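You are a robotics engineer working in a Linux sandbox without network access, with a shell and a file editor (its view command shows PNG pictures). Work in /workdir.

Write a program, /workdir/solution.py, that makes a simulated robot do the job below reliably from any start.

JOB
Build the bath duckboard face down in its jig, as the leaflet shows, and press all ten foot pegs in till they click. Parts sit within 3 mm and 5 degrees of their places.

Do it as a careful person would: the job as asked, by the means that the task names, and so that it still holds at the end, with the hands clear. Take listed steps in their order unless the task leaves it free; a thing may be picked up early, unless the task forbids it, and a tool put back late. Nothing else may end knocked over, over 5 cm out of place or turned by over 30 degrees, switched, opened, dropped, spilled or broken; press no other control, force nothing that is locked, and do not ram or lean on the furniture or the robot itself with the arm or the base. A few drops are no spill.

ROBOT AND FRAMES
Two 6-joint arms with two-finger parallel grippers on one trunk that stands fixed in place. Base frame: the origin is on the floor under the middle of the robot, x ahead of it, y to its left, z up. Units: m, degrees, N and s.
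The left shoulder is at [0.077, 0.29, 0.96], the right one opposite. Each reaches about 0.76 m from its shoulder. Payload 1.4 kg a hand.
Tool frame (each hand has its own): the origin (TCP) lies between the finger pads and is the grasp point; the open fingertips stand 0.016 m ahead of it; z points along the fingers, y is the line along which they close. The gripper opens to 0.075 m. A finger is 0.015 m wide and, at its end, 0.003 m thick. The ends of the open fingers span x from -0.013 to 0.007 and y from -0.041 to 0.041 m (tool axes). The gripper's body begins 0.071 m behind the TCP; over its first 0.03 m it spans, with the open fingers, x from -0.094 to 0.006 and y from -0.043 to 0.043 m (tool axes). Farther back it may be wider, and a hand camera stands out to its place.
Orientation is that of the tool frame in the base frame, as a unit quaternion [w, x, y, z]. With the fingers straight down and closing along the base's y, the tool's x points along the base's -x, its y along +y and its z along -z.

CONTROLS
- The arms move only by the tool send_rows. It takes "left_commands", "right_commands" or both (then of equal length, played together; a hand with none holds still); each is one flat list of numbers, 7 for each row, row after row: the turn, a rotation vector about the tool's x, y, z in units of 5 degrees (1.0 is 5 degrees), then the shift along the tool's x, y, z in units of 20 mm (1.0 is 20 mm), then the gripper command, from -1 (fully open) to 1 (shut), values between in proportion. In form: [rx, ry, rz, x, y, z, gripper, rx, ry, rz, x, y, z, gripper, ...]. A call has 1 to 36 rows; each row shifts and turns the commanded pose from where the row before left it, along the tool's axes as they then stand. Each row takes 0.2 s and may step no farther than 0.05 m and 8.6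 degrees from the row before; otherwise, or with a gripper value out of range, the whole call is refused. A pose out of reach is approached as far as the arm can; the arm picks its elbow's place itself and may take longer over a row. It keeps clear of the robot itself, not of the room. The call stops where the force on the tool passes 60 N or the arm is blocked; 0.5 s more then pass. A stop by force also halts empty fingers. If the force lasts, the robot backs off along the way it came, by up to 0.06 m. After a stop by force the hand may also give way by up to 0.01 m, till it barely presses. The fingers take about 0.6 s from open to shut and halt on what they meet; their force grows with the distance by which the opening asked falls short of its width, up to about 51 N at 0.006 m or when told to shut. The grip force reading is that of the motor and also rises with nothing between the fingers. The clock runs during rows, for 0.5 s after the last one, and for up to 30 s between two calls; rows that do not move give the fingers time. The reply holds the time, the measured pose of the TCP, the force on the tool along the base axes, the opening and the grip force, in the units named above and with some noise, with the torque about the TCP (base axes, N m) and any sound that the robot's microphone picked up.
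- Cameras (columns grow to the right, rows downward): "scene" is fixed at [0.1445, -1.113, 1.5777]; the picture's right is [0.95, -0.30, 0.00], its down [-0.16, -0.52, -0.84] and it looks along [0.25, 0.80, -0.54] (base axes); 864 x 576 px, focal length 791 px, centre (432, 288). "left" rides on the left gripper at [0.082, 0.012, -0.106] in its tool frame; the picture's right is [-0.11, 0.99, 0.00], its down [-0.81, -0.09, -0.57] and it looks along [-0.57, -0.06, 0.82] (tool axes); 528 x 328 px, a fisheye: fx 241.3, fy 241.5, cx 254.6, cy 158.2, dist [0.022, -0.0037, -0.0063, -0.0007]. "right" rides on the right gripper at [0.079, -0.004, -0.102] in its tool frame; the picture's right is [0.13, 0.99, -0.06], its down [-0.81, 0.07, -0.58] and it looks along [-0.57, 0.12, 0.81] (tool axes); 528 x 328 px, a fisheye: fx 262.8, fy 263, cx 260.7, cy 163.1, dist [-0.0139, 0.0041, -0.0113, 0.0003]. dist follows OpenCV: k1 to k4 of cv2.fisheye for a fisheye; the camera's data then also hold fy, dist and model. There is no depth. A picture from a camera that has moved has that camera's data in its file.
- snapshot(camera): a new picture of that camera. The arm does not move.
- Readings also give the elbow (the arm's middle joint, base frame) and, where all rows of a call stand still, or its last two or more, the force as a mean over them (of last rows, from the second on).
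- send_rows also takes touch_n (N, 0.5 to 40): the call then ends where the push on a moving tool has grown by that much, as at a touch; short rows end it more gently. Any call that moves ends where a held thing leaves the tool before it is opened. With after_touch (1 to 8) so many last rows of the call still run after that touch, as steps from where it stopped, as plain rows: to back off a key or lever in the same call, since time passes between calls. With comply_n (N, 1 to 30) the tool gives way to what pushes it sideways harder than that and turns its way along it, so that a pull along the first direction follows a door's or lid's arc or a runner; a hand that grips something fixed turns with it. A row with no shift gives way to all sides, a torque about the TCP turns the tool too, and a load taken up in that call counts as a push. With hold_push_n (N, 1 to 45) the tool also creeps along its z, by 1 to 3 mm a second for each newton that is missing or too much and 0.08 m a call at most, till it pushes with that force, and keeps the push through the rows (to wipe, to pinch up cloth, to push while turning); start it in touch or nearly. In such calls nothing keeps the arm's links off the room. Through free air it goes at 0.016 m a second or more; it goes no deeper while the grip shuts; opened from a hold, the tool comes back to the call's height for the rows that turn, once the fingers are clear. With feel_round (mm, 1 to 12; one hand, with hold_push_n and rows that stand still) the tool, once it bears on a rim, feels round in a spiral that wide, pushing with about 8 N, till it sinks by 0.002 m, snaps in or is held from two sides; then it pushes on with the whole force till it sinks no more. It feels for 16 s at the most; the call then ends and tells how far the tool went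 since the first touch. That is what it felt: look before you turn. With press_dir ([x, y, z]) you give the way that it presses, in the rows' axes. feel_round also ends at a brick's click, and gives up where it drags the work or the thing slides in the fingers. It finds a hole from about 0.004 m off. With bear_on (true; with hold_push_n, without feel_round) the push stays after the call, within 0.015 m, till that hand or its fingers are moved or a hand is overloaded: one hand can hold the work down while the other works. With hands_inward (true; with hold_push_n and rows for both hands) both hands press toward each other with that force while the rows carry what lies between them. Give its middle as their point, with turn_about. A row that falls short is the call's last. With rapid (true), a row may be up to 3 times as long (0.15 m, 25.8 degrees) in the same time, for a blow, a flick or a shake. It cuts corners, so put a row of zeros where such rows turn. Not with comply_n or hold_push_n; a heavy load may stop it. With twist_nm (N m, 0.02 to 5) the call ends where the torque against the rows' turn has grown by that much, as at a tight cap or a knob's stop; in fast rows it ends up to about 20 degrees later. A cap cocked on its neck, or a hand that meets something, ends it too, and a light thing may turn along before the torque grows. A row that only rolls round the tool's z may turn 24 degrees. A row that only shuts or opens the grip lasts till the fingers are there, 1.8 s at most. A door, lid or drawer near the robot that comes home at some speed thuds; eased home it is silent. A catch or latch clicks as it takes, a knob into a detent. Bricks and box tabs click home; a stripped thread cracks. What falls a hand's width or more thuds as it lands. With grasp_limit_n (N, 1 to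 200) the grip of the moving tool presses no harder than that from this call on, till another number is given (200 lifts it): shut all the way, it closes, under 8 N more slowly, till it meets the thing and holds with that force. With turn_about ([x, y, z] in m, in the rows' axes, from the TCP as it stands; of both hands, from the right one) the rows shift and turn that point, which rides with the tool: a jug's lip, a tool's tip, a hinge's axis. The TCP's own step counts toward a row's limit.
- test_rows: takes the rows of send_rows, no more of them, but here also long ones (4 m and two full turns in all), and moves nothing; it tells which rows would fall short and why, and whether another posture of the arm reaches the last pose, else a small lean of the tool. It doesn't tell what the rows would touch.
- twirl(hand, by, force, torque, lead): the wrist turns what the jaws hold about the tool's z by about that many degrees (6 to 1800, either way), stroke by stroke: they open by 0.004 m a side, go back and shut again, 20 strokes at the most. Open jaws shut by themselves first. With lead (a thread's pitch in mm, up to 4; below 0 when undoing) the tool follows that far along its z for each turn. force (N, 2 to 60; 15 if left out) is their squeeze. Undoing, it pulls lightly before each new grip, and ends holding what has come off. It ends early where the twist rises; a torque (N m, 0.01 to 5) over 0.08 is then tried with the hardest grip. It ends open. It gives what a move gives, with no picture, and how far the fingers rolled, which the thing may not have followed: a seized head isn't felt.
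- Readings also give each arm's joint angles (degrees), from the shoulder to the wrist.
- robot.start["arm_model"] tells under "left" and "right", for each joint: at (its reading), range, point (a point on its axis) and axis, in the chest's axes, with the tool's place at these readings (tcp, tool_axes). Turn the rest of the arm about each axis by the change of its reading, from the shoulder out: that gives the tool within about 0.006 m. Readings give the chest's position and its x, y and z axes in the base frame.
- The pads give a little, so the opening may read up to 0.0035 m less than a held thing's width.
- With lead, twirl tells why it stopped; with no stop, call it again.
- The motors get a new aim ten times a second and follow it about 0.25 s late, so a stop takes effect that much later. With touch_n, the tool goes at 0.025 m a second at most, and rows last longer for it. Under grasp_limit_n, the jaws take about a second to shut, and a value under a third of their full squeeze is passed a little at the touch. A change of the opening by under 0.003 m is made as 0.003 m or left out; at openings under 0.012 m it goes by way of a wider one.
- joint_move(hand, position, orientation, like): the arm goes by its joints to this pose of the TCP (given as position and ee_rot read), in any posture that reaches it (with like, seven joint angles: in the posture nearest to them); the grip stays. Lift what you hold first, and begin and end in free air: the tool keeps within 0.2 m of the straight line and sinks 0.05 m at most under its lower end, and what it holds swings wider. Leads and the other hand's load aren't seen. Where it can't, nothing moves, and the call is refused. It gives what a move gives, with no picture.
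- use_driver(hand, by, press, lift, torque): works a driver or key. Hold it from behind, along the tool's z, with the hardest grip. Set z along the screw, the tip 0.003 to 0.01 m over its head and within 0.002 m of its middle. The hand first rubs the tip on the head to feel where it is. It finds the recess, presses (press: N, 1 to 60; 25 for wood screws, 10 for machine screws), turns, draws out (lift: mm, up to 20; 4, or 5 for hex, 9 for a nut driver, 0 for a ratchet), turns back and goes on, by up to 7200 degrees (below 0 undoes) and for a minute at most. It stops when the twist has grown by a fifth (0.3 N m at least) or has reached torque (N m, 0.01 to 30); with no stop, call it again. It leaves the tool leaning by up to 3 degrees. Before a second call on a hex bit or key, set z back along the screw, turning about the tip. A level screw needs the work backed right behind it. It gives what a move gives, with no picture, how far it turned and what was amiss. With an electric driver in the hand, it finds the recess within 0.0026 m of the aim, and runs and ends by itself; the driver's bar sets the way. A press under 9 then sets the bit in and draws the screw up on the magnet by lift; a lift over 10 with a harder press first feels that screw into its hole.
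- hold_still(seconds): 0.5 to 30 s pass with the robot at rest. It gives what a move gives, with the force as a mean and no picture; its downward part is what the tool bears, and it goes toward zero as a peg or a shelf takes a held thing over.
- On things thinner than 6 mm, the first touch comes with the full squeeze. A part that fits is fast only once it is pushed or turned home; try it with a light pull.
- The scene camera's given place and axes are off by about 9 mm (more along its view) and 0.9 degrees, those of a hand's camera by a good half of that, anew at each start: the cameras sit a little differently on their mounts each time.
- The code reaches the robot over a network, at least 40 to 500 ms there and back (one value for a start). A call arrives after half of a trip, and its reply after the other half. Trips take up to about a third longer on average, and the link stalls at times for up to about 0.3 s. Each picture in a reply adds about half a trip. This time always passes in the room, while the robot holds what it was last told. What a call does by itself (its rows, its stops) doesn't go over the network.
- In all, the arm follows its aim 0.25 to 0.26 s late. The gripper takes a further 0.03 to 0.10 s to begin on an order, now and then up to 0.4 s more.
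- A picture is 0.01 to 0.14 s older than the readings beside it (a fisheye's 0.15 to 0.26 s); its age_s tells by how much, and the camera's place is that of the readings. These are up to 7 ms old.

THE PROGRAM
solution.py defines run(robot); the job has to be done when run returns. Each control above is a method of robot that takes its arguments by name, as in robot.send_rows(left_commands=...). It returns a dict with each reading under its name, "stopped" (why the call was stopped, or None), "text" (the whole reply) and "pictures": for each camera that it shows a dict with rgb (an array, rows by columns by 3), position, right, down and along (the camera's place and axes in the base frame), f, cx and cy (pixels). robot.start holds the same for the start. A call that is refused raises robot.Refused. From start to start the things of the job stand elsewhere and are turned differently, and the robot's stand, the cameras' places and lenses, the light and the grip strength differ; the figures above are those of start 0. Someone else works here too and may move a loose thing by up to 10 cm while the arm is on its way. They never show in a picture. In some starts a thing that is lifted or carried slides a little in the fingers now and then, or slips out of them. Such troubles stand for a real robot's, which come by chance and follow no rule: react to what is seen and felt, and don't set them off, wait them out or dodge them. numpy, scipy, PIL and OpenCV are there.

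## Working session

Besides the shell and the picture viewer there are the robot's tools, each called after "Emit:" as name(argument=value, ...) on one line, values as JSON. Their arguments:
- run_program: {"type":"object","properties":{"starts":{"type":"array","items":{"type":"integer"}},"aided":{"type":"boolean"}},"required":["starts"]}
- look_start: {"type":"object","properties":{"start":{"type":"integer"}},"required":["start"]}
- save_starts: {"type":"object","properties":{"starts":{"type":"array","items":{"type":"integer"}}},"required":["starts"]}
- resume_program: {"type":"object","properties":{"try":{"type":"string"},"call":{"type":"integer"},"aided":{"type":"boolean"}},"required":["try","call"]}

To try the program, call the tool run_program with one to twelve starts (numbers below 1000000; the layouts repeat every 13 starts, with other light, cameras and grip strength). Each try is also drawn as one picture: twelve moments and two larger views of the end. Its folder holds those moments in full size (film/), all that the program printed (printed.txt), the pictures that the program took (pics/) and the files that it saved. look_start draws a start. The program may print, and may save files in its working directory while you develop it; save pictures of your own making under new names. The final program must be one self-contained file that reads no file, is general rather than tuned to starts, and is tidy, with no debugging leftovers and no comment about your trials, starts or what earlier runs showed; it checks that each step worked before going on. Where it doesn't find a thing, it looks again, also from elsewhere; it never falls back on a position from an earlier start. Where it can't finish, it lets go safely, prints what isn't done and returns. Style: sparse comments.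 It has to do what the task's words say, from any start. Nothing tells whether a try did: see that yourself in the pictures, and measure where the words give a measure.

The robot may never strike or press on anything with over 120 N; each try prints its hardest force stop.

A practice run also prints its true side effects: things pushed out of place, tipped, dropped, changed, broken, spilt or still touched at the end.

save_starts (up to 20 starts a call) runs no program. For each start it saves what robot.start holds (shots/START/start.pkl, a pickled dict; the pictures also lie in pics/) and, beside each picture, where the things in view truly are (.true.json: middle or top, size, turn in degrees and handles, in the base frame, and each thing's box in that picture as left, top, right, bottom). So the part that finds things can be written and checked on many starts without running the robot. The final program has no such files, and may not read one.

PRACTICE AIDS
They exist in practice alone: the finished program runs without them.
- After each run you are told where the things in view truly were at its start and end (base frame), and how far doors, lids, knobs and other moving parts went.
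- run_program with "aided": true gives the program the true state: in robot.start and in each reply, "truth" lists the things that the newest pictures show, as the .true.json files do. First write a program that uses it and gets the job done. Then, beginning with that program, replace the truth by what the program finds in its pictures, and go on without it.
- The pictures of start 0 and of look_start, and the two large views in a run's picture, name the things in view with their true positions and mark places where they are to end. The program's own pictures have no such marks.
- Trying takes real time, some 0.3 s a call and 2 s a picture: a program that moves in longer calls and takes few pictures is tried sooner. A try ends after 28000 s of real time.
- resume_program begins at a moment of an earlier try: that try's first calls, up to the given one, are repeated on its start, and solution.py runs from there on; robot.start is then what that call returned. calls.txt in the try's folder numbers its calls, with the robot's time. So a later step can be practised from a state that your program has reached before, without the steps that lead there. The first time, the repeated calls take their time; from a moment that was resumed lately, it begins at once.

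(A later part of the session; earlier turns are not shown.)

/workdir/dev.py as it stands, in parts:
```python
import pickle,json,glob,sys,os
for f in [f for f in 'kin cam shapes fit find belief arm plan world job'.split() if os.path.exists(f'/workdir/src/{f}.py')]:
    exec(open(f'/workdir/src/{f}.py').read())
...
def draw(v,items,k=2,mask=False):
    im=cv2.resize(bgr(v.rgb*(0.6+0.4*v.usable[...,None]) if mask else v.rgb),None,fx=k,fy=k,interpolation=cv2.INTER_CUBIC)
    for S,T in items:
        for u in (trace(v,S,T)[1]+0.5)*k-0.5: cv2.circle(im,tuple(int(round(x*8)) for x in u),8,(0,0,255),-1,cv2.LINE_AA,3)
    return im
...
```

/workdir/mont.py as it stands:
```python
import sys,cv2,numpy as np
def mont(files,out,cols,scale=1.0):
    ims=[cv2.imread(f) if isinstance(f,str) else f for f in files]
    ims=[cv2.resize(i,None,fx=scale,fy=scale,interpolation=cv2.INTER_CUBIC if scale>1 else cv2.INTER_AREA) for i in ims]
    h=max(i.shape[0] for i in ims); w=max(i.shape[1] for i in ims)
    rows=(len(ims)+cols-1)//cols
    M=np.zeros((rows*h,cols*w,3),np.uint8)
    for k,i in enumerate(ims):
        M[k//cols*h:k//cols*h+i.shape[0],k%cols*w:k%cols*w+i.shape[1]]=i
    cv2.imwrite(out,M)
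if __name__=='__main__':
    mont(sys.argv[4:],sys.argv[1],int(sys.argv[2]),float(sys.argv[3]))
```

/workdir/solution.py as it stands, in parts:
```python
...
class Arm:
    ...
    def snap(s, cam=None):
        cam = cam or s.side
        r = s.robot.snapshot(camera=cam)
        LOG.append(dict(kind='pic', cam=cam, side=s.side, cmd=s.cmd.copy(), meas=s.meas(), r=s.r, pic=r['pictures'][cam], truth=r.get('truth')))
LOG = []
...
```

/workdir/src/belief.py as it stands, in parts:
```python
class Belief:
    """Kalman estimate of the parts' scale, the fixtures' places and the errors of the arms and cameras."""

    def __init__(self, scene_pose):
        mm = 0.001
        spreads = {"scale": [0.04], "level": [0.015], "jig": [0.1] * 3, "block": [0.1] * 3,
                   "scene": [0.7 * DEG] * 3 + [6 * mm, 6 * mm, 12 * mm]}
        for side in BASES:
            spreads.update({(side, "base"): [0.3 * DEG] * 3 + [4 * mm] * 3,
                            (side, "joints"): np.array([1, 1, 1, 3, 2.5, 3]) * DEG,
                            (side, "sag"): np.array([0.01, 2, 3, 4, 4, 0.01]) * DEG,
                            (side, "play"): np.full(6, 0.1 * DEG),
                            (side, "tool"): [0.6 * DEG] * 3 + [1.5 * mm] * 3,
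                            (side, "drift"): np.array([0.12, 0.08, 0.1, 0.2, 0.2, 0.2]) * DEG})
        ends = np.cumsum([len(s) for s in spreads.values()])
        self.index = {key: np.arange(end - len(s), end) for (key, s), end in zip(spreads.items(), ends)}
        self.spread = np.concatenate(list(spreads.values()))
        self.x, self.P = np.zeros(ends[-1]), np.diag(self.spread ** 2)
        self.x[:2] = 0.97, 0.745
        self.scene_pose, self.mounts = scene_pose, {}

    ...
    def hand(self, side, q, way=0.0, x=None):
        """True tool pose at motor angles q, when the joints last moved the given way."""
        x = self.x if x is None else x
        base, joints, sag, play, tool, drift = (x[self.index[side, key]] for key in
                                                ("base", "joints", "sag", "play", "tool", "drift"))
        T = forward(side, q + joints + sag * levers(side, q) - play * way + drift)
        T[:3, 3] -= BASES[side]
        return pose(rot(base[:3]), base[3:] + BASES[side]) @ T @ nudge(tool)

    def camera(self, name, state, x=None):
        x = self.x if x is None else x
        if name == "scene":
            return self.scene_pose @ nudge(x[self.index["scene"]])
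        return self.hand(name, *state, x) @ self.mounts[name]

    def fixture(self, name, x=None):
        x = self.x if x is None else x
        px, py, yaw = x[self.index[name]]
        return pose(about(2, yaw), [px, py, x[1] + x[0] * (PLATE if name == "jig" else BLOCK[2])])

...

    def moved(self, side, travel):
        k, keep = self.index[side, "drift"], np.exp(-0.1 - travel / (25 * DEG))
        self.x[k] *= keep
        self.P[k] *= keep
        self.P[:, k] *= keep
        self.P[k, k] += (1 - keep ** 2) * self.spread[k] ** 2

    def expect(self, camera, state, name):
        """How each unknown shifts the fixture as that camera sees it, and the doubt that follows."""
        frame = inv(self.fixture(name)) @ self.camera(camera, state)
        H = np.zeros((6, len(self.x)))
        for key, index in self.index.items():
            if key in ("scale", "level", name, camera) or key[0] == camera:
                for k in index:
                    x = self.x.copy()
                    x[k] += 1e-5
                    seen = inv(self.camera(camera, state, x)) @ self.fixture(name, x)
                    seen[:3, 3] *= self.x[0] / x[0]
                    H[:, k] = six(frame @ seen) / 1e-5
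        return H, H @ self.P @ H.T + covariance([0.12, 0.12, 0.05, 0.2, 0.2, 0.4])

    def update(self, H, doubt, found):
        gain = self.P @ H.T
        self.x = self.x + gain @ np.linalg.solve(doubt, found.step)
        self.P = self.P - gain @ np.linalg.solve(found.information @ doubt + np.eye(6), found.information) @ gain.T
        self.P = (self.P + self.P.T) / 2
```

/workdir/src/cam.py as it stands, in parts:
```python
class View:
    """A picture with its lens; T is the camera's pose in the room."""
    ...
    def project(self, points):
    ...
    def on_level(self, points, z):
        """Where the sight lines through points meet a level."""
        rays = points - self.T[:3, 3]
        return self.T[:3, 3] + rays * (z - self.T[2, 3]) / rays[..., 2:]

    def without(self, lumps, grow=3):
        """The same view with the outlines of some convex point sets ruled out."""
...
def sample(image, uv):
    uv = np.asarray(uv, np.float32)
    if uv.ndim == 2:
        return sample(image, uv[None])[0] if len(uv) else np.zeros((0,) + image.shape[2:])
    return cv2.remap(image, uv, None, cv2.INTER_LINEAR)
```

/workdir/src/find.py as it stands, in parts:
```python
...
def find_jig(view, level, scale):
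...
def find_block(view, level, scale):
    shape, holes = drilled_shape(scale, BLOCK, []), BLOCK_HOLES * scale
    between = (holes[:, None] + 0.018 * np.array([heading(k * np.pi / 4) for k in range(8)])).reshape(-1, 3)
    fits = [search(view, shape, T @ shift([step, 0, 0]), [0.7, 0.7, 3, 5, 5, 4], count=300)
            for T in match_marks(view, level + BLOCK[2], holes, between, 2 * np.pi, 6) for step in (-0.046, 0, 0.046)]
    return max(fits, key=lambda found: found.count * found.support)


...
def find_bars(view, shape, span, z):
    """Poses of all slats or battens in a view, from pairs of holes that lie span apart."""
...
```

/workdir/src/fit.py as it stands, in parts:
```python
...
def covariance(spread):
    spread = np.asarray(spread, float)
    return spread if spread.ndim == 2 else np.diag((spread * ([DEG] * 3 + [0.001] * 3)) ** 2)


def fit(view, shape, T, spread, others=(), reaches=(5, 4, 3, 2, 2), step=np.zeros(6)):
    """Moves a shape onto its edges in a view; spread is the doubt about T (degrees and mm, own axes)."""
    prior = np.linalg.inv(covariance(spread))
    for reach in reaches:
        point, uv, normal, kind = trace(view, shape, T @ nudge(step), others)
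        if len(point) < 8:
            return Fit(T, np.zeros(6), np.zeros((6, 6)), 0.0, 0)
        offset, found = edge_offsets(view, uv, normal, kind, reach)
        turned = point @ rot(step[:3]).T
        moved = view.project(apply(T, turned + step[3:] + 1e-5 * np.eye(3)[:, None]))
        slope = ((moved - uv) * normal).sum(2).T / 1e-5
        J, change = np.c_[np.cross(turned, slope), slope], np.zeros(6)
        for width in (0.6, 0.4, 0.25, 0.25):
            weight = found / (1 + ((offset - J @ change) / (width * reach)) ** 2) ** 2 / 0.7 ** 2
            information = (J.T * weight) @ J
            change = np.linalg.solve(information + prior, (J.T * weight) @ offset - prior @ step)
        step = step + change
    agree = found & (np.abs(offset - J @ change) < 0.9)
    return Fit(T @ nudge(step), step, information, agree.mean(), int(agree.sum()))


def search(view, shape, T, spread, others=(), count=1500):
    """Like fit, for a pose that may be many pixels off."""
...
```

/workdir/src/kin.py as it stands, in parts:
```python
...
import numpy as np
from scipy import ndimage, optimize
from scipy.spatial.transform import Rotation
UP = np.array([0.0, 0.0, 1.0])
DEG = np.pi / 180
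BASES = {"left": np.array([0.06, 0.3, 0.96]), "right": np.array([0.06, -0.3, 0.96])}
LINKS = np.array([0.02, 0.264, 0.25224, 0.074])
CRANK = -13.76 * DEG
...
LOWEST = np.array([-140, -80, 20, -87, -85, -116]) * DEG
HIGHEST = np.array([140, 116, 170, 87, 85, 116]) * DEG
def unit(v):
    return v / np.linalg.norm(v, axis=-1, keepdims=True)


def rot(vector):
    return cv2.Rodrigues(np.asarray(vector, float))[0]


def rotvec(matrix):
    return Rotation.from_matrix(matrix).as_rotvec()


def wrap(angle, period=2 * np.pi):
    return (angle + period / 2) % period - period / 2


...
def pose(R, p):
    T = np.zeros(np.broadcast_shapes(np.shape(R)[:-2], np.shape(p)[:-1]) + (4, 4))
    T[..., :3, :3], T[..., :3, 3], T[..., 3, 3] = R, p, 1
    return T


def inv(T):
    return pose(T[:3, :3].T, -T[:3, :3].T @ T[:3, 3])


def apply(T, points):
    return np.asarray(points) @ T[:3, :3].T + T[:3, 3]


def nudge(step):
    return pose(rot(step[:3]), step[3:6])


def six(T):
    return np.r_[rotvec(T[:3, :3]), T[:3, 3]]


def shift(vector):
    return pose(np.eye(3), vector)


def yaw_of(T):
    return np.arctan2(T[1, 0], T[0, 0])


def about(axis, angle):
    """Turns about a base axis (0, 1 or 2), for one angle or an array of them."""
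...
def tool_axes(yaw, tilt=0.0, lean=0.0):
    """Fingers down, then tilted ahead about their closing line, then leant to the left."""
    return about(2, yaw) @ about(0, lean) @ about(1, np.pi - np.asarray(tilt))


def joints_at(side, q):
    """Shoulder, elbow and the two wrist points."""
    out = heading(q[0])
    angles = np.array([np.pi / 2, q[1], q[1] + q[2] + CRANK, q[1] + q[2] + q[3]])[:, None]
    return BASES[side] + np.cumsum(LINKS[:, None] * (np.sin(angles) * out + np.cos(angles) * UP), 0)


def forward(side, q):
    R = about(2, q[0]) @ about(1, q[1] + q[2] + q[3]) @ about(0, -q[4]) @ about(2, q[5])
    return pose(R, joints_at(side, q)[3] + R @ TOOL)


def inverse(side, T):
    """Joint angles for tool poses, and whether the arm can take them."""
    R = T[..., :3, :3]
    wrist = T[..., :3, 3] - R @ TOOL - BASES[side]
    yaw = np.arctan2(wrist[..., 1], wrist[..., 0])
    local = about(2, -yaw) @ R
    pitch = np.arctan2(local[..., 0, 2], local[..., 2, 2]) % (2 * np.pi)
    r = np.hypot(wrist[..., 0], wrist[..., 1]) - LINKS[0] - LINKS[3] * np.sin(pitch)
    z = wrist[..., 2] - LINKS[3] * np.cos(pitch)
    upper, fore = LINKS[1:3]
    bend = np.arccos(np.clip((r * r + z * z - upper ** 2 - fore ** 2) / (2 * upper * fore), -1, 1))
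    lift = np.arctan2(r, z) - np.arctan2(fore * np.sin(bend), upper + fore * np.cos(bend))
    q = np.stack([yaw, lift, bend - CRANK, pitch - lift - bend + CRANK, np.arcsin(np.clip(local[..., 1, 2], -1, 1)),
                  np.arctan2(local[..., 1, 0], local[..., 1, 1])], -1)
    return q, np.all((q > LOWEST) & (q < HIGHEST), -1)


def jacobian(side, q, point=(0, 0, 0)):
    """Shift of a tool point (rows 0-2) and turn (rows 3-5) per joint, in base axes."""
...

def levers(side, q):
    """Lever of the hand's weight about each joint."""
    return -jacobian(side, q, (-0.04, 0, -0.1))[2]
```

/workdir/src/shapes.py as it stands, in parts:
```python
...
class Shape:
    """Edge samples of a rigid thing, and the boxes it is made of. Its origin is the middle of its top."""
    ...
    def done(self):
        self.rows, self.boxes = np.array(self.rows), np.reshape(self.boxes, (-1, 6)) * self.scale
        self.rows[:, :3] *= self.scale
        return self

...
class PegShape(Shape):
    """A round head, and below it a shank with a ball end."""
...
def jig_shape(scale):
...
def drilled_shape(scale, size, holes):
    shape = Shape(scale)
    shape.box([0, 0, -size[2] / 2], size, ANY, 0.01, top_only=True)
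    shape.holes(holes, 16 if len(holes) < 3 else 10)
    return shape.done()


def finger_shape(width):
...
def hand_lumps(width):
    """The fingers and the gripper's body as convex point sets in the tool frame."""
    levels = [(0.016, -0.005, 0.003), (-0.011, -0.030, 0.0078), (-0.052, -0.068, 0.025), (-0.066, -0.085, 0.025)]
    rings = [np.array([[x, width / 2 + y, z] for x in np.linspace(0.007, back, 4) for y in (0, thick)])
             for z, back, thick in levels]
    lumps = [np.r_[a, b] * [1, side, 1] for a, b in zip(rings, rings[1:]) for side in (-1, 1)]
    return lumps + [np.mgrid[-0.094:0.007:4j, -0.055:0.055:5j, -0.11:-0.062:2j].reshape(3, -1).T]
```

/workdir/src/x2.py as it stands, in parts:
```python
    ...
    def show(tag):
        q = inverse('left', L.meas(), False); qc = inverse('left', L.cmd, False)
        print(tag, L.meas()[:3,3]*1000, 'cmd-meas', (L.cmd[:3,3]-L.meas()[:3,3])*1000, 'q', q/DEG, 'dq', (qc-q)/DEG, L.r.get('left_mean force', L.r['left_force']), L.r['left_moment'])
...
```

```bash
cd /workdir && python - <<'E'
s=open('src/kin.py').read()
s=s[:s.index('def levers')]+'''def levers(q):
    """Lever of the hand's weight about each joint."""
    upper, fore, hand = np.moveaxis(np.cumsum(q[..., 1:4], -1), -1, 0)
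    wrist = 0.14 * np.sin(hand)
    elbow = wrist + LINKS[2] * np.sin(fore + CRANK)
    return np.stack([0 * hand, elbow + LINKS[1] * np.sin(upper), elbow, wrist, 0.07 * np.sin(q[..., 4]), 0 * hand], -1)
'''
s=s.replace('''"""Joint angles for tool poses, and whether the arm can take them."""''','''"""Joint angles for one tool pose or many."""''')
s=s.replace('''    q = np.stack([yaw, lift''','''    return np.stack([yaw, lift''').replace('''                  np.arctan2(local[..., 1, 0], local[..., 1, 1])], -1)
    return q, np.all((q > LOWEST) & (q < HIGHEST), -1)
''','''                     np.arctan2(local[..., 1, 0], local[..., 1, 1])], -1)
''')
s=s.replace('''def inv(T):
    return pose(T[:3, :3].T, -T[:3, :3].T @ T[:3, 3])


def apply(T, points):
    return np.asarray(points) @ T[:3, :3].T + T[:3, 3]
''','''def apply(T, points):
    return np.asarray(points) @ np.swapaxes(T[..., :3, :3], -1, -2) + (T[:3, 3] if T.ndim == 2 else T[..., None, :3, 3])
''').replace("from scipy import ndimage, optimize","from numpy.linalg import inv, norm\nfrom scipy import ndimage")
open('src/kin.py','w').write(s)
s=open('src/belief.py').read()
s=s.replace("levers(side, q)","levers(q)").replace(', "block": [0.1] * 3','')
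s=s.replace('''    def camera(self''','''    def motors(self, side, T):
        """Motor angles for one true tool pose or many."""
        base, joints, sag, tool, drift = (self.x[self.index[side, key]] for key in ("base", "joints", "sag", "tool", "drift"))
        q = inverse(side, shift(BASES[side]) @ inv(pose(rot(base[:3]), base[3:] + BASES[side])) @ T @ inv(nudge(tool)))
        q = q - joints - drift
        return q - sag * levers(q - sag * levers(q))

    def camera(self''')
a=s.index('    def fixture');b=s.index('    def moved')
s=s[:a]+'''    def jig(self, x=None):
        scale, level, px, py, yaw = (self.x if x is None else x)[:5]
        return pose(about(2, yaw), [px, py, level + scale * PLATE])

    def put_jig(self, T):
        k = self.index["jig"]
        self.x[k] = T[0, 3], T[1, 3], self.x[k[2]] + wrap(yaw_of(T) - self.x[k[2]], np.pi)
        self.P[k], self.P[:, k] = 0, 0
        self.loosen_jig(0.015)

    def loosen_jig(self, distance):
        k = self.index["jig"]
        self.P[k, k] += np.array([distance, distance, distance / 0.2]) ** 2

'''+s[b:]
s=s.replace("def expect(self, camera, state, name)","def expect(self, camera, state)").replace("self.fixture(name)","self.jig()").replace("self.fixture(name, x)","self.jig(x)").replace('"level", name,','"level", "jig",').replace("shifts the fixture","shifts the jig").replace("the fixtures' places","the jig's place")
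open('src/belief.py','w').write(s)
E
sed -i 's/np\.linalg\.norm/norm/g; s/np\.linalg\.inv/inv/g' src/{kin,cam,shapes,fit,find,belief}.py
cat > src/arm.py <<'E'


OPEN = 0.075
STIFFNESS = np.array([80, 80, 80, 20, 20, 20])
DITHER = np.array([0.35, 1.0, -0.7, 0.5, 0.55, 0.4]) * DEG
FADE = np.linspace(2.2, 0.95, 14)


class Arm:
    """Moves one arm by true poses. A fading dither frees its joints from their friction."""

    def __init__(self, robot, side, belief):
        self.robot, self.side, self.belief = robot, side, belief
        self.q, self.bias, self.way = np.zeros(6), np.zeros(6), np.zeros(6)
        self.read(robot.start)
        self.aim, self.in_step = forward(side, self.q), True
        self.opening, self.goal = OPEN, self.q
        self.held, self.hold = None, None

    @property
    def T(self):
        return self.belief.hand(self.side, self.q, self.way)

    def motors(self, T):
        return self.belief.motors(self.side, T)

    def read(self, reply):
        angles = np.delete(reply[self.side + "_joint angles"], 2) - [0, 0, 0, 0, 90, 0]
        q = angles * DEG * ([-1, 1, 1, 1, 1, -1] if self.side == "left" else [1, 1, 1, 1, -1, 1])
        T, turn = forward(self.side, q), Rotation.from_quat(np.roll(reply[self.side + "_ee_rot"], -1))
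        error = np.r_[reply[self.side + "_position"] - T[:3, 3], rotvec(turn.as_matrix() @ T[:3, :3].T), np.zeros(6)]
        weight = np.repeat([8, 1, 1.3], [3, 3, 6])
        q += np.linalg.lstsq(np.r_[jacobian(self.side, q), np.eye(6)] * weight[:, None], error * weight, rcond=None)[0]
        self.belief.moved(self.side, np.abs(q - self.q).max())
        self.q, self.width, self.reply = q, reply[self.side + "_grip_width"], reply

    def send(self, commands, **options):
        """Plays joint commands as rows; returns all that the replies said."""
        rows, said = [], ""
        for q in commands:
            goal = forward(self.side, np.clip(q, LOWEST - 2 * DEG, HIGHEST + 2 * DEG))
            step = six(inv(self.aim) @ goal)
            for left in range(int(max(norm(step[:3]) / (8.4 * DEG), norm(step[3:]) / 0.048)) + 1, 0, -1):
                step = six(inv(self.aim) @ goal) / left
                self.aim = self.aim @ nudge(step)
                rows.append([*step[:3] / (5 * DEG), *step[3:] / 0.02, 1 - 2 * self.opening / OPEN])
        for first in range(0, len(rows), 36):
            self.read(self.robot.send_rows(**{self.side + "_commands": np.ravel(rows[first:first + 36]).tolist()}, **options))
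            said += self.reply["text"]
            if self.reply["stopped"]:
                note("STOP", self.reply["stopped"])
                self.aim, self.goal, self.in_step = forward(self.side, self.q), self.q, False
                break
        return said

    def regain_step(self):
        """After a stop the commanded pose is unknown; this sets it anew. Needs free air."""
        T = forward(self.side, self.q)
        turn = np.roll(Rotation.from_matrix(T[:3, :3]).as_quat(), 1)
        with contextlib.suppress(self.robot.Refused):
            self.read(self.robot.joint_move(hand=self.side, position=T[:3, 3].tolist(), orientation=turn.tolist(),
                                            like=self.reply[self.side + "_joint angles"]))
            self.aim, self.in_step = T, not self.reply["stopped"]

    def follow(self, path, shake=0.0, fade=True, load=0.0):
        """Runs along motor angles, with a dither on the way and one that fades at the end."""
        sizes = np.r_[np.full(len(path), shake), FADE if fade else [], 0]
        path = np.r_[path, [path[-1]] * (len(sizes) - len(path))]
        self.goal = path[-1]
        said = self.send(path - self.bias + load + np.outer(sizes * (-1) ** np.arange(len(sizes))[::-1], DITHER))
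        self.way = np.tanh((self.goal + load - self.q) / (0.3 * DEG)) * (not fade)
        return said

    def line(self, T, pace):
        start = self.belief.hand(self.side, self.goal)
        step = six(inv(start) @ T)
        count = int(max(norm(step[3:]), 0.15 * norm(step[:3])) / pace) + 1
        return self.motors(np.array([start @ nudge(step * k / count) for k in range(1, count + 1)]))

    def glide(self, T, pace=0.004, fade=True):
        return self.follow(self.line(T, pace), 1.8, fade)

    def settle(self, T, tolerance=0.001, pace=0.004):
        """Glides to a pose in free air, and learns by how much the joints hang off their commands."""
        for _ in range(4):
            self.glide(T, pace)
            self.bias += 0.7 * np.clip(self.q - self.goal, -DEG, DEG)
            error = six(inv(T) @ self.T)
            if norm(T[:3, :3] @ error[3:] * [1, 1, 0.5]) < tolerance and norm(error[:3]) < 10 * tolerance:
                break

    def rise(self, height, pace=0.006):
        self.goal = self.q
        self.glide(shift(height * UP) @ self.T, pace, fade=False)

    def load(self, force, point=(0, 0, 0)):
        """The lead of the commands that makes a tool point push with this force."""
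        return jacobian(self.side, self.q, point)[:3].T @ force / STIFFNESS

    def grip(self, opening, limit=200):
        self.opening = opening
        return self.send([inverse(self.side, self.aim)] * (4 if opening else 7), grasp_limit_n=limit)
E
cat > src/plan.py <<'E'


class Thing:
    def __init__(self, kind, shape, T):
        self.kind, self.shape, self.T, self.failures = kind, shape, T, 0

    @property
    def place(self):
        return self.T[:3, 3]

    def lumps(self):
        """Short convex pieces that together cover it."""
        pieces = []
        for box in self.shape.boxes:
            count = int(box[3] / 0.012) + 1
            pieces += [apply(self.T, box[:3] + box[3:] * ([2 * k + 1 - count, 0, 0] + CORNERS) / [count, 1, 1])
                       for k in range(count)]
        return pieces


def solid(size, T):
    shape = Shape()
    shape.box([0, 0, 0], size, ANY, 1.0)
    return Thing("furniture", shape.done(), T)


def hand_balls(width):
    """Points (tool frame) with radii that outline the hand, its camera and its wrist."""
    balls = []
    for z in (16, 12, 7, 2, -4, -11, -20, -30, -41, -52):
        back, thick = np.interp(-z, [-16, 11, 52], [-6, -30, -68]), np.interp(-z, [-16, 11, 52], [3, 7.7, 24.5])
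        for x, y in itertools.product(np.linspace(7, back, 3 if z > 5 else 5), (0, thick)):
            balls += [[x, side * (500 * width + y), z, 0 if z > 0 else 2] for side in (-1, 1)]
    balls += [[x, y, -73, 7] for x in (-92, -45, 4) for y in np.linspace(-45, 45, 7)]
    balls += [[79, y, -120, 22] for y in (-6, 14)] + [[40, 0, -135, 12], [-44, 0, -120, 45], [-44, 0, -190, 50]]
    return np.array(balls) / 1000


def clearance(poses, balls, things, floor):
    """Least distance of the balls from the things and the floor, for each pose."""
    points = apply(poses, balls[:, :3])
    gaps = np.minimum(points[..., 2] - floor, 0.1)
    for thing in things:
        local = apply(inv(thing.T), points)
        near = (np.abs(local) < (np.abs(thing.shape.boxes[:, :3]) + thing.shape.boxes[:, 3:]).max(0) + 0.07).all(-1)
        gaps[near] = np.minimum(gaps[near], thing.shape.distance(local[near]))
    return (gaps - balls[:, 3]).min(-1)


def strain(arm, poses, lift=0.04):
    """A cost that grows near the joints' limits, at these poses and just above them."""
    room = np.inf
    for q in (arm.motors(poses), arm.motors(shift(lift * UP) @ poses)):
        room = np.minimum(room, np.minimum(q - LOWEST, HIGHEST - q))
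    cost = (np.maximum(1 - room / (np.array([10, 10, 22, 10, 15, 15]) * DEG), 0) ** 2).sum(-1)
    return np.where(room.min(-1) > 1.5 * DEG, 2 * cost, np.inf)


def crowding(gap, wanted=0.003):
    return np.where(gap > -0.0015, 3 * np.maximum(1 - gap / wanted, 0) ** 2, np.inf)


def cheapest(costs, extra):
    """Index and cost of the best choice; the dear extra cost is worked out only as far as needed."""
    order = np.argsort(costs)[:np.isfinite(costs).sum()]
    best, least = None, np.inf
    for first in range(0, min(len(order), 3000), 100):
        some = order[first:first + 100]
        if costs[some[0]] >= least:
            break
        total = costs[some] + extra(some)
        if total.min() < least:
            best, least = some[total.argmin()], total.min()
    return best, least


def choices(*axes):
    return [axis.ravel() for axis in np.meshgrid(*axes, indexing="ij")]


def tips_at(R, middle, lowest, width):
    """Tool poses with the pads' ends over a point and the lowest fingertip corner at a height."""
    corners = np.array([[x, side * width / 2, 0.016] for x in (-0.005, 0.007) for side in (-1, 1)])
    T = pose(R, middle - R @ [0, 0, 0.011])
    T[..., 2, 3] = lowest - (R[..., 2, :] @ corners.T).min(-1)
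    return T
E
cat > src/world.py <<'E'


class Failure(Exception):
    """A step did not work out."""


class Bench:
    """The two arms, what they know of the things on the table, and how they get about and look."""

    def __init__(self, robot):
        self.robot = robot
        self.belief = Belief(View(robot.start["pictures"]["scene"]).T)
        self.arms = [Arm(robot, side, self.belief) for side in BASES]
        for arm in self.arms:
            self.belief.mounts[arm.side] = inv(arm.aim) @ View(robot.start["pictures"][arm.side]).T
        self.things = [solid([0.34, 0.86, 0.12], shift([0, 0, 0.81]))]
        self.jig = self.block = None

    @property
    def scale(self):
        return self.belief.scale

    @property
    def level(self):
        return self.belief.level

    def all_of(self, *kinds):
        return [thing for thing in self.things if thing.kind in kinds]

    def gap(self, poses, width, skip=(), floor=None):
        things = [thing for thing in self.things if thing not in skip]
        return clearance(poses, hand_balls(width), things, self.level if floor is None else floor)

    def swing(self, arm, q):
        """Goes to motor angles along an arch that clears the things."""
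        balls = hand_balls(arm.width)
        if arm.held:
            load = np.concatenate(Thing("load", arm.held.shape, arm.hold).lumps())
            balls = np.r_[balls, np.c_[load, np.zeros(len(load))]]
        things = [thing for thing in self.things if thing is not arm.held]
        best = None
        for arch, fold in ((0, 0), (4, 0), (8, 0), (14, 0), (14, 12), (22, 22), (35, 35), (25, 0)):
            detour = np.array([0, -arch, fold, 0, 0, 0]) * DEG
            count = int(norm((np.abs(q - arm.goal) + 2 * np.abs(detour)) * [2, 2, 1.5, 1, 1, 1]) / (5.5 * DEG)) + 3
            t = (1 - np.cos(np.linspace(0, np.pi, min(count, 33))))[:, None] / 2
            path = arm.goal + t * (q - arm.goal) + detour * np.abs(np.sin(np.pi * t)) ** 0.7
            gaps = clearance(np.array([self.belief.hand(arm.side, step) for step in path]), balls, things, self.level)
            short = (np.minimum(0.035, np.minimum(gaps[0] + 0.04 * t, gaps[-1] + 0.04 * (1 - t)))[:, 0] - gaps).max()
            if best is None or short < best[0]:
                best = short, path
            if short < 0.004:
                break
        arm.follow(best[1][1:], fade=False)
        if not arm.in_step:
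            arm.regain_step()
            if np.abs(arm.q - q).max() > 5 * DEG:
                raise Failure("the arm was stopped on its way")

    def rest(self, arm, turn=60):
        return np.array([turn if arm.side == "left" else -turn, 0, 95, 80, 0, 0]) * DEG

    def park(self, arm, turn=60):
        if np.abs(arm.goal - self.rest(arm, turn)).max() > 3 * DEG:
            self.swing(arm, self.rest(arm, turn))

    def travel(self, arm, T, tolerance=0.004):
        for other in self.arms:
            if other is not arm:
                self.park(other)
        self.swing(arm, arm.motors(T))
        arm.settle(T, tolerance)

    def arm_lumps(self, side, q):
        T, ball = self.belief.hand(side, q), unit(np.r_[CORNERS, np.eye(3), -np.eye(3)])
        chain = [BASES[side] - 0.08 * UP, *joints_at(side, q), apply(T, [-0.04, 0, -0.07])]
        lumps = [np.r_[a + 0.055 * ball, b + 0.055 * ball] for a, b in zip(chain, chain[1:])]
        return lumps + [np.r_[chain[-1] + 0.07 * ball, apply(T, hand_balls(OPEN)[:, :3]), apply(T, [0.08, 0, -0.12] + 0.03 * ball)]]

    def picture(self, name):
        return View(self.robot.snapshot(camera=name)["pictures"][name])

    def locate(self, view, arm=None, state=None, width=None, count=600):
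        """Masks the robot in a view, and corrects the camera's pose by the jig where that shows."""
        name = arm.side if arm else "scene"
        state = state or (arm and (arm.q, arm.way))
        view.T = self.belief.camera(name, state)
        lumps = [lump for other in self.arms if other is not arm for lump in self.arm_lumps(other.side, other.q)]
        if arm:
            lumps += [apply(self.belief.hand(name, *state), lump) for lump in hand_lumps(width or arm.width)]
            if arm.held:
                arm.held.T = arm.T @ arm.hold
        view = view.without(lumps)
        view.on_jig = None
        if self.jig:
            H, doubt = self.belief.expect(name, state)
            found = search(view, self.jig.shape, self.jig.T, doubt, self.all_of("slat", "batten", "peg"), count)
            view.on_jig = found.support > 0.6 and found.count > 35
            note("  jig", name, found.support, found.count, found.step * U6, (found.step @ inv(doubt) @ found.step))
            if view.on_jig:
                self.belief.update(H, doubt, found)
                self.follow_jig()
                view.T = self.belief.camera(name, state)
        keep(self, view)
        return view

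    def follow_jig(self):
        before = self.jig.T
        riders = [thing for thing in self.all_of("slat", "batten", "peg") if self.in_jig(thing)]
        self.jig.T, self.jig.shape = self.belief.jig(), jig_shape(self.scale)
        for thing in riders:
            thing.T = self.jig.T @ inv(before) @ thing.T

    def in_jig(self, thing):
        return (np.abs(apply(inv(self.jig.T), thing.place)) < [0.12, 0.11, 0.07]).all()

    def look(self, arm):
        return self.locate(self.picture(arm.side), arm)

    def viewpoint(self, arm, point, distance, yaw=None):
        """A tool pose from which the hand's camera looks down on a point, clear of the fingers."""
        turn, tilt, lean = choices(np.arange(-180, 180, 10) * DEG, np.arange(-30, 41, 5) * DEG, np.arange(-30, 31, 10) * DEG)
        R, ray = tool_axes(turn, tilt, lean), about(1, -20 * DEG) @ UP
        for reach in distance + np.arange(0, 0.25, 0.03):
            poses = pose(R, point - R @ (self.belief.mounts[arm.side][:3, 3] + reach * ray))
            costs = 3 * np.arccos(np.clip(-(R @ ray)[:, 2], -1, 1)) ** 2 + 0.5 * np.abs(lean) + 0.3 * strain(arm, poses, 0)
            costs += 0.1 * np.abs(arm.motors(poses) - arm.q).max(1) if yaw is None else 0.6 * np.abs(wrap(turn - yaw))
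            best, _ = cheapest(costs, lambda some: np.where(self.gap(poses[some], OPEN, floor=self.level + 0.04) > 0.02, 0, np.inf))
            if best is not None:
                return poses[best]
        raise Failure("no place to look from")

    def look_at(self, arm, point, distance=0.24, yaw=None):
        self.travel(arm, self.viewpoint(arm, point, distance, yaw), 0.02)
        return self.look(arm)

    def overviews(self):
        """Scene pictures, with the arms turned out of the way first one way and then others."""
        probe = View(self.robot.start["pictures"]["scene"])
        area = probe.project(np.mgrid[0.28:0.7:0.03, -0.5:0.65:0.03, self.level:self.level + 0.01].reshape(3, -1).T)
        turns, weight = (60, 40, 80, 100, 20, 0), np.ones(len(area))
        hidden = [np.array([sample(probe.without(self.arm_lumps(arm.side, self.rest(arm, turn))).usable, area) < 0.5
                            for turn in turns]) for arm in self.arms]
        for _ in range(2):
            picks = [(masks @ weight + 2 * np.arange(len(turns))).argmin() for masks in hidden]
            for arm, pick in zip(self.arms, picks):
                self.park(arm, turns[pick])
            weight += 20 * (hidden[0][picks[0]] | hidden[1][picks[1]])
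            yield self.locate(self.picture("scene"))

    def views(self):
        """Ever more pictures of the whole table: the scene camera's, then the hands'."""
        yield from self.overviews()
        for x, y in itertools.product((0.52, 0.36), (0.1, 0.3, 0.5, -0.1, -0.3, -0.45)):
            with contextlib.suppress(Failure):
                yield self.look_at(self.arms[y < 0], np.array([x, y, self.level]), 0.33)

    def seek_jig(self):
        for view in self.views():
            found = find_jig(view, self.level, self.scale)
            if found.support > 0.65 and found.count > 120:
                if not self.jig:
                    self.jig = Thing("jig", None, found.T)
                    self.things.append(self.jig)
                self.belief.put_jig(pose(found.T[:3, :3], view.on_level(found.T[:3, 3], self.level + PLATE)))
                self.follow_jig()
                self.locate(self.picture("scene"))
                return
        raise Failure("the jig was not found")

    def calibrate(self, arm):
        """Finds where the hand's camera sits by the fingers, and the arm's errors by the jig."""
        outward = np.arctan2(*(self.jig.place - BASES[arm.side])[1::-1])
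        shots = []
        for opening, distance, turn in ((0.075, 0.30, 0), (0.048, 0.25, -70), (0.021, 0.22, 0), (0.036, 0.25, 70)):
            arm.opening = opening
            self.travel(arm, self.viewpoint(arm, self.jig.place, distance, outward + turn * DEG), 0.02)
            shots.append((self.picture(arm.side), (arm.q, arm.way), arm.width))
        for view, _, _ in shots:
            view.T = self.belief.mounts[arm.side]
        doubt = covariance([0.4, 0.4, 0.4, 5, 4, 5])
        guesses = [search(view, finger_shape(width), np.eye(4), doubt, count=3000).T for view, _, width in shots]
        T = max(guesses, key=lambda guess: sum(fit(view, finger_shape(width), guess, doubt / 100, reaches=(2,)).count
                                               for view, _, width in shots))
        fits = [fit(view, finger_shape(width), np.eye(4), doubt, reaches=(3, 2, 2), step=six(T)) for view, _, width in shots]
        step = np.linalg.solve(inv(doubt) + sum(found.information for found in fits),
                               sum((found.information + inv(doubt)) @ found.step for found in fits))
        note("mount", arm.side, step * U6, [found.support for found in fits])
        self.belief.mounts[arm.side] = inv(nudge(step)) @ self.belief.mounts[arm.side]
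        if sum(self.locate(view, arm, state, width, 6000).on_jig for view, state, width in shots) < 2:
            raise Failure("the jig was not seen from the hand")
E
cat > src/debug.py <<'E'


import pickle, time, traceback, os
U6 = np.array([1 / DEG] * 3 + [1e3] * 3)
KEPT, CALLS, PENDING = [], [0], []
def fmt(x):
    if isinstance(x, (float, np.floating)): return f'{x:.2f}'
    if isinstance(x, (np.ndarray, list, tuple)): return '[' + ' '.join(f'{v:.1f}' if abs(v) >= 1 else f'{v:.2f}' for v in np.ravel(x)) + ']'
    return str(x)
NOTES = open('notes.txt', 'w') if 'runs' in os.getcwd() or not os.path.exists('dev.py') else None
def note(*a):
    print(f'c{CALLS[0]} p{len(KEPT) + len(PENDING) - 1}', *map(fmt, a), file=NOTES, flush=True)
def flush():
    for bench, view in PENDING:
        v = copy.copy(view); v.rgb = np.uint8(v.rgb + .5); v.usable = np.packbits(v.usable > .5)
        KEPT.append((v, [(t.kind, t.T.copy()) for t in bench.things if t.kind != 'furniture'], bench.scale, bench.level, {a.side: (a.T, a.width) for a in bench.arms}))
    PENDING.clear()
def keep(bench, view):
    flush(); PENDING.append((bench, view))
class Spy:
    def __init__(s, robot): s.r = robot; s.start = robot.start; s.Refused = robot.Refused
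    def __getattr__(s, name):
        def call(**kw):
            flush(); CALLS[0] += 1
            reply = getattr(s.r, name)(**kw)
            for line in reply.get('text', '').split('\n'):
                if name != 'snapshot' and not line.startswith(('clock', 'left', 'right', 'chest')): note('SAID', line)
            return reply
        return call
def checkpoint(bench, name):
    robot = bench.robot; bench.robot = None
    for a in bench.arms: a.robot = None
    pickle.dump(flat(bench), open(f'{name}.pkl', 'wb')); note('CHECKPOINT', name)
    bench.robot = robot
    for a in bench.arms: a.robot = robot
def flat(x, seen=None):
    seen = {} if seen is None else seen
    if id(x) in seen: return seen[id(x)]
    if type(x).__name__ in globals() and hasattr(x, '__dict__'):
        d = seen[id(x)] = {'__class__': type(x).__name__}; d.update({k: flat(v, seen) for k, v in vars(x).items()}); return d
    if isinstance(x, dict): return {k: flat(v, seen) for k, v in x.items()}
    if isinstance(x, (list, tuple)): return [flat(v, seen) for v in x]
    return x
def unflat(x, seen=None):
    seen = {} if seen is None else seen
    if id(x) in seen: return seen[id(x)]
    if isinstance(x, dict) and '__class__' in x:
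        o = seen[id(x)] = object.__new__(globals()[x['__class__']]); vars(o).update({k: unflat(v, seen) for k, v in x.items() if k != '__class__'}); return o
    if isinstance(x, dict): return {k: unflat(v, seen) for k, v in x.items()}
    if isinstance(x, list): return [unflat(v, seen) for v in x]
    return x
def restore(robot, path):
    bench = unflat(pickle.load(open(path, 'rb'))); bench.robot = robot
    for a in bench.arms: a.robot = robot
    return bench
def run(robot, inner=globals().get('run')):
    t0 = time.time(); c0 = time.process_time()
    try: inner(Spy(robot))
    except Exception: note(traceback.format_exc()); print(traceback.format_exc()[-500:])
    finally:
        flush(); pickle.dump(flat(KEPT), open('kept.pkl', 'wb')); note('real', time.time() - t0, 'cpu', time.process_time() - c0)
E
cat > build.sh <<'E'
#!/bin/bash
# build.sh [extra]: development build (with notes); see final.sh for the clean one
cd /workdir; cat src/{kin,cam,shapes,fit,find,belief,arm,plan,world,job}.py $1 src/debug.py > solution.py; python -c "import ast;ast.parse(open('solution.py').read())"
E
chmod +x build.sh
sed -i "s/world job'/world job debug'/" dev.py
cat >> dev.py <<'E'
def shape_of(kind,s):
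    return {'jig':lambda:jig_shape(s),'slat':lambda:drilled_shape(s,SLAT,SLAT_HOLES),'batten':lambda:drilled_shape(s,BATTEN,BATTEN_HOLES),'block':lambda:drilled_shape(s,BLOCK,[]),'peg':lambda:PegShape(s)}[kind]()
def rundir(r): return sorted(glob.glob(f'/workdir/runs/*_start{r}'))[-1] if '_' not in str(r) else f'/workdir/runs/{r}'
def kept(r):
    K=unflat(pickle.load(open(rundir(r)+'/kept.pkl','rb')))
    class L:
        def __len__(s): return len(K)
        def __getitem__(s,i):
            v=copy.copy(K[i][0]); v.usable=np.float32(np.unpackbits(v.usable)).reshape(v.rgb.shape[:2]); v.rgb=np.float32(v.rgb); return [v]+K[i][1:]
    return L()
E
cat > show.py <<'E'
# show.py START|RUNDIR cols zoom [c(rop)|r(aw)|-] pic numbers...
from dev import *
K=kept(sys.argv[1]); z=float(sys.argv[3]); o=sys.argv[4]; ims=[]
for a in sys.argv[5:]:
  for i in (range(int(a.split(':')[0]),min(len(K),int(a.split(':')[1])+1)) if ':' in a else [int(a)]):
    v,th,s=K[i][:3]; im=draw(v,[] if 'r' in o else [(shape_of(k,s),T) for k,T in th],z)
    if v.dist is None: im=cv2.resize(im,None,fx=.57,fy=.57,interpolation=cv2.INTER_AREA)
    if 'c' in o: im=im[int(80*z):int(240*z),int(165*z):int(355*z)]
    im=im.copy(); cv2.putText(im,str(i),(4,20),0,.7,(0,255,0),2); ims.append(im)
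mont(ims,'v/a.png',int(sys.argv[2]))
E
cat > src/job.py <<'E'


class Builder(Bench):
    """Lays the slats and battens."""

    def bar_shape(self, kind):
        return drilled_shape(self.scale, *((SLAT, SLAT_HOLES) if kind == "slat" else (BATTEN, BATTEN_HOLES)))

    def seats(self, kind):
        s = self.scale
        if kind == "slat":
            return [self.jig.T @ shift(s * np.array([0, k * PITCH, SLAT[2]])) for k in range(-2, 3)]
        top = SLAT[2] + BATTEN[2] - NOTCH
        return [self.jig.T @ pose(about(2, np.pi / 2), s * np.array([k * SPAN, 0, top])) for k in (-1, 1)]

    def note_bars(self, view):
        for kind, span in (("batten", 4 * PITCH), ("slat", 2 * SPAN)):
            shape = self.bar_shape(kind)
            for found in find_bars(view, shape, span * self.scale, self.level + 0.013):
                bar = Thing(kind, shape, found.T)
                known = any(other.shape.distance(apply(inv(other.T), bar.place) * [1, 1, 0]) < 0.004
                            for other in self.all_of("slat", "batten", "block"))
                if found.support > 0.7 and not known:
                    note("found", kind, bar.place * 1000, yaw_of(bar.T) / DEG, found.support)
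                    self.things.append(bar)

    def survey(self):
        for view in self.views():
            if not self.block:
                found = find_block(view.without(self.jig.lumps()), self.level, self.scale)
                note("block", found.support, found.count, found.T[:3, 3] * 1000, yaw_of(found.T) / DEG)
                if found.support > 0.6 and found.count > 30:
                    T = pose(about(2, wrap(yaw_of(found.T), np.pi)), view.on_level(found.T[:3, 3], self.level + BLOCK[2] * self.scale))
                    self.block = Thing("block", drilled_shape(self.scale, BLOCK, []), T)
                    self.things.append(self.block)
            self.note_bars(view)
            if self.block and len(self.all_of("slat")) >= 5 and len(self.all_of("batten")) >= 2:
                return

    def plan_carry(self, arm, bar, seat):
        """The best grasp on a bar and the pose to set it down in: cost, tool in the bar's frame, bar in the seat's."""
        _, half, height = bar.shape.boxes[0, 3:] * [1, 1, 2]
        flip, tilt, along, end, roll = choices([0, np.pi], np.arange(-25, 46, 5) * DEG, np.arange(-0.08, 0.081, 0.01),
                                               [0, np.pi], np.arange(-24, 25, 4) * DEG)
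        grasps = tips_at(tool_axes(flip, tilt), np.outer(along, [1, 0, 0]), -0.0105, 0)
        rests = pose(about(0, roll) @ about(2, end), np.c_[0 * roll, -height * np.sin(roll) * 0.7,
                                                           half * np.abs(np.sin(roll)) + height * (np.cos(roll) - 1)])
        takes, puts = bar.T @ grasps, seat @ rests @ grasps
        costs = strain(arm, takes) + strain(arm, puts) + (along / 0.04) ** 2 + (tilt / (30 * DEG)) ** 2 + np.abs(roll) / (6 * DEG)
        best, cost = cheapest(costs, lambda some: crowding(self.gap(takes[some], 2 * half + 0.006, [bar], bar.place[2] - height - 0.002))
                              + crowding(self.gap(puts[some], 2 * half + 0.003, [bar])))
        if best is not None: note("plan", arm.side, cost, "tilt", tilt[best] / DEG, "along", along[best], "roll", roll[best] / DEG)
        return (cost, grasps[best], rests[best]) if best is not None else (np.inf, None, None)

    def refit(self, view, thing, spread):
        others = [other for other in self.all_of("jig", "block", "slat", "batten", "peg") if other is not thing]
        found = search(view, thing.shape, thing.T, spread, others, 300)
        note("  refit", thing.kind, found.support, found.count, found.step * U6)
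        if found.support > 0.6 and found.count > 20:
            thing.T = found.T
            return True
        return False

    def take_bar(self, arm, bar, grasp):
        width = 2 * bar.shape.boxes[0, 4]
        arm.opening = max(np.arange(0.016, 0.005, -0.002) + width,
                          key=lambda opening: min(self.gap(bar.T @ grasp, opening, [bar], 0), (opening - width) / 2))
        self.travel(arm, shift(0.05 * UP) @ bar.T @ grasp)
        if not self.refit(self.look(arm), bar, [2, 1, 2, 5, 5, 3]):
            raise Failure("it is not where it was")
        arm.settle(shift(0.018 * UP) @ bar.T @ grasp, 0.0015)
        if not self.refit(self.look(arm), bar, [1, 1, 1, 2, 2, 2]):
            raise Failure("it is not where it was")
        arm.glide(bar.T @ grasp)
        note("at grasp", six(inv(bar.T @ grasp) @ arm.T) * U6, "open", arm.opening * 1000)
        arm.grip(0)
        arm.held, arm.hold = bar, inv(arm.T) @ bar.T
        note("closed", arm.width * 1000, width * 1000, arm.reply[arm.side + "_gripper_force"])
        arm.rise(0.05)

    def see_held(self, arm, spread):
        view = self.look(arm)
        arm.held.T = arm.T @ arm.hold
        if not self.refit(view, arm.held, spread):
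            raise Failure("it is not in the hand as it should be")
        arm.hold = inv(arm.T) @ arm.held.T

    def lay_bar(self, arm, bar, index, rest):
        def goal(height):
            return shift(height * UP) @ self.seats(bar.kind)[index] @ rest
        self.travel(arm, goal(0.04) @ inv(arm.hold))
        self.see_held(arm, [1.5, 3, 1.5, 2, 2, 2])
        for height in (0.018, 0.009, 0.009):
            arm.settle(goal(height) @ inv(arm.hold))
            self.see_held(arm, [0.3, 1, 0.3, 1, 0.5, 1])
            note("hover", six(inv(goal(height)) @ bar.T) * U6)
        arm.glide(goal(-0.004) @ inv(arm.hold), 0.002)
        self.belief.loosen_jig(0.001)
        self.see_held(arm, [0.3, 1, 0.3, 1, 0.5, 1])
        note("down", six(inv(goal(0)) @ bar.T) * U6)
        arm.grip(arm.width + 0.006)
        arm.held = None
        arm.rise(0.05)
        arm.settle(arm.T, 0.01)
        self.refit(self.look(arm), bar, [3, 1, 1, 2, 2, 2])
        note("LEFT", six(inv(goal(0)) @ bar.T) * U6)


def run(robot):
    job = Builder(robot)
    job.seek_jig()
    for arm in job.arms:
        job.calibrate(arm)
    note("scale", job.scale * 100, job.level * 1000, job.jig.place * 1000)
    job.survey()
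    checkpoint(job, "calibrated")
    for kind in ("slat", "batten"):
        loose = job.all_of(kind)
        for index in np.argsort([-seat[0, 3] for seat in job.seats(kind)]):
            plans = [(job.plan_carry(arm, bar, job.seats(kind)[index]), arm, bar) for arm in job.arms for bar in loose]
            (cost, grasp, rest), arm, bar = min(plans, key=lambda plan: plan[0][0])
            if grasp is None:
                note("NO PLAN")
                continue
            job.take_bar(arm, bar, grasp)
            job.lay_bar(arm, bar, index, rest)
            loose.remove(bar)
        checkpoint(job, kind)
    for arm in job.arms:
        job.park(arm)
E
./build.sh
```

```text
(no output)
```

Emit:
run_program(starts=[6])

```text
start 6: the program ran to its end; ended at 384 s after 129 calls; force stops 0; side effects: none; picture: runs/011_start6/film.png
truly, at the start (base frame, m): duckboard jig middle [0.512, 0.114, 0.753], turned -84.0 degrees; cypress slat middle [0.495, 0.279, 0.745], turned -180.0 degrees; cypress slat middle [0.517, 0.338, 0.745], turned 178.0 degrees; cypress slat middle [0.489, 0.402, 0.745], turned -180.0 degrees; cypress slat middle [0.498, 0.449, 0.745], turned 180.0 degrees; cypress slat middle [0.491, 0.502, 0.745], turned -178.0 degrees; notched batten middle [0.518, -0.056, 0.747], turned 92.0 degrees; notched batten middle [0.529, -0.097, 0.747], turned -85.0 degrees; foot peg middle [0.431, -0.163, 0.757], turned 97.0 degrees; foot peg middle [0.433, -0.207, 0.757], turned -81.0 degrees; foot peg middle [0.435, -0.251, 0.757], turned -88.0 degrees; foot peg middle [0.474, -0.162, 0.757], turned -51.0 degrees; foot peg middle [0.476, -0.205, 0.757], turned 176.0 degrees; foot peg middle [0.478, -0.249, 0.757],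 turned -88.0 degrees; foot peg middle [0.652, -0.142, 0.746], turned 171.0 degrees; foot peg middle [0.548, -0.33, 0.739], turned -29.0 degrees
truly, at the end (base frame, m): duckboard jig middle [0.512, 0.114, 0.753], turned -84.0 degrees; cypress slat middle [0.59, 0.123, 0.754], turned -84.0 degrees; cypress slat middle [0.512, 0.114, 0.754], turned 96.0 degrees; cypress slat middle [0.551, 0.118, 0.754], turned 96.0 degrees; cypress slat middle [0.501, 0.447, 0.745], turned 179.0 degrees; cypress slat middle [0.491, 0.502, 0.745], turned -178.0 degrees; notched batten middle [0.518, -0.056, 0.747], turned 92.0 degrees; notched batten middle [0.529, -0.097, 0.747], turned -85.0 degrees; foot peg middle [0.431, -0.163, 0.757], turned 97.0 degrees; foot peg middle [0.433, -0.207, 0.757], turned -81.0 degrees; foot peg middle [0.435, -0.251, 0.757], turned -88.0 degrees; foot peg middle [0.474, -0.162, 0.757], turned -51.0 degrees; foot peg middle [0.476, -0.206, 0.757], turned 176.0 degrees; foot peg middle [0.478, -0.249, 0.757], turned -88.0 degrees; foot peg middle [0.652, -0.142, 0.746], turned 171.0 degrees; foot peg middle [0.548, -0.33, 0.739], turned -29.0 degrees
bar
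    self.travel(arm, goal(0.04) @ inv(arm.hold))
    ~~~~~~~~~~~^^^^^^^^^^^^^^^^^^^^^^^^^^^^^^^^^
  File "solution.py", line 873, in travel
    self.swing(arm, arm.motors(T))
    ~~~~~~~~~~^^^^^^^^^^^^^^^^^^^^
  File "solution.py", line 858, in swing
    arm.regain_step()
    ~~~~~~~~~~~~~~~^^
  File "solution.py", line 675, in regain_step
    with contextlib.suppress(self.robot.Refused):
         ^^^^^^^^^^
NameError: name 'contextlib' is not defined. Did you forget to import 'contextlib'?
```

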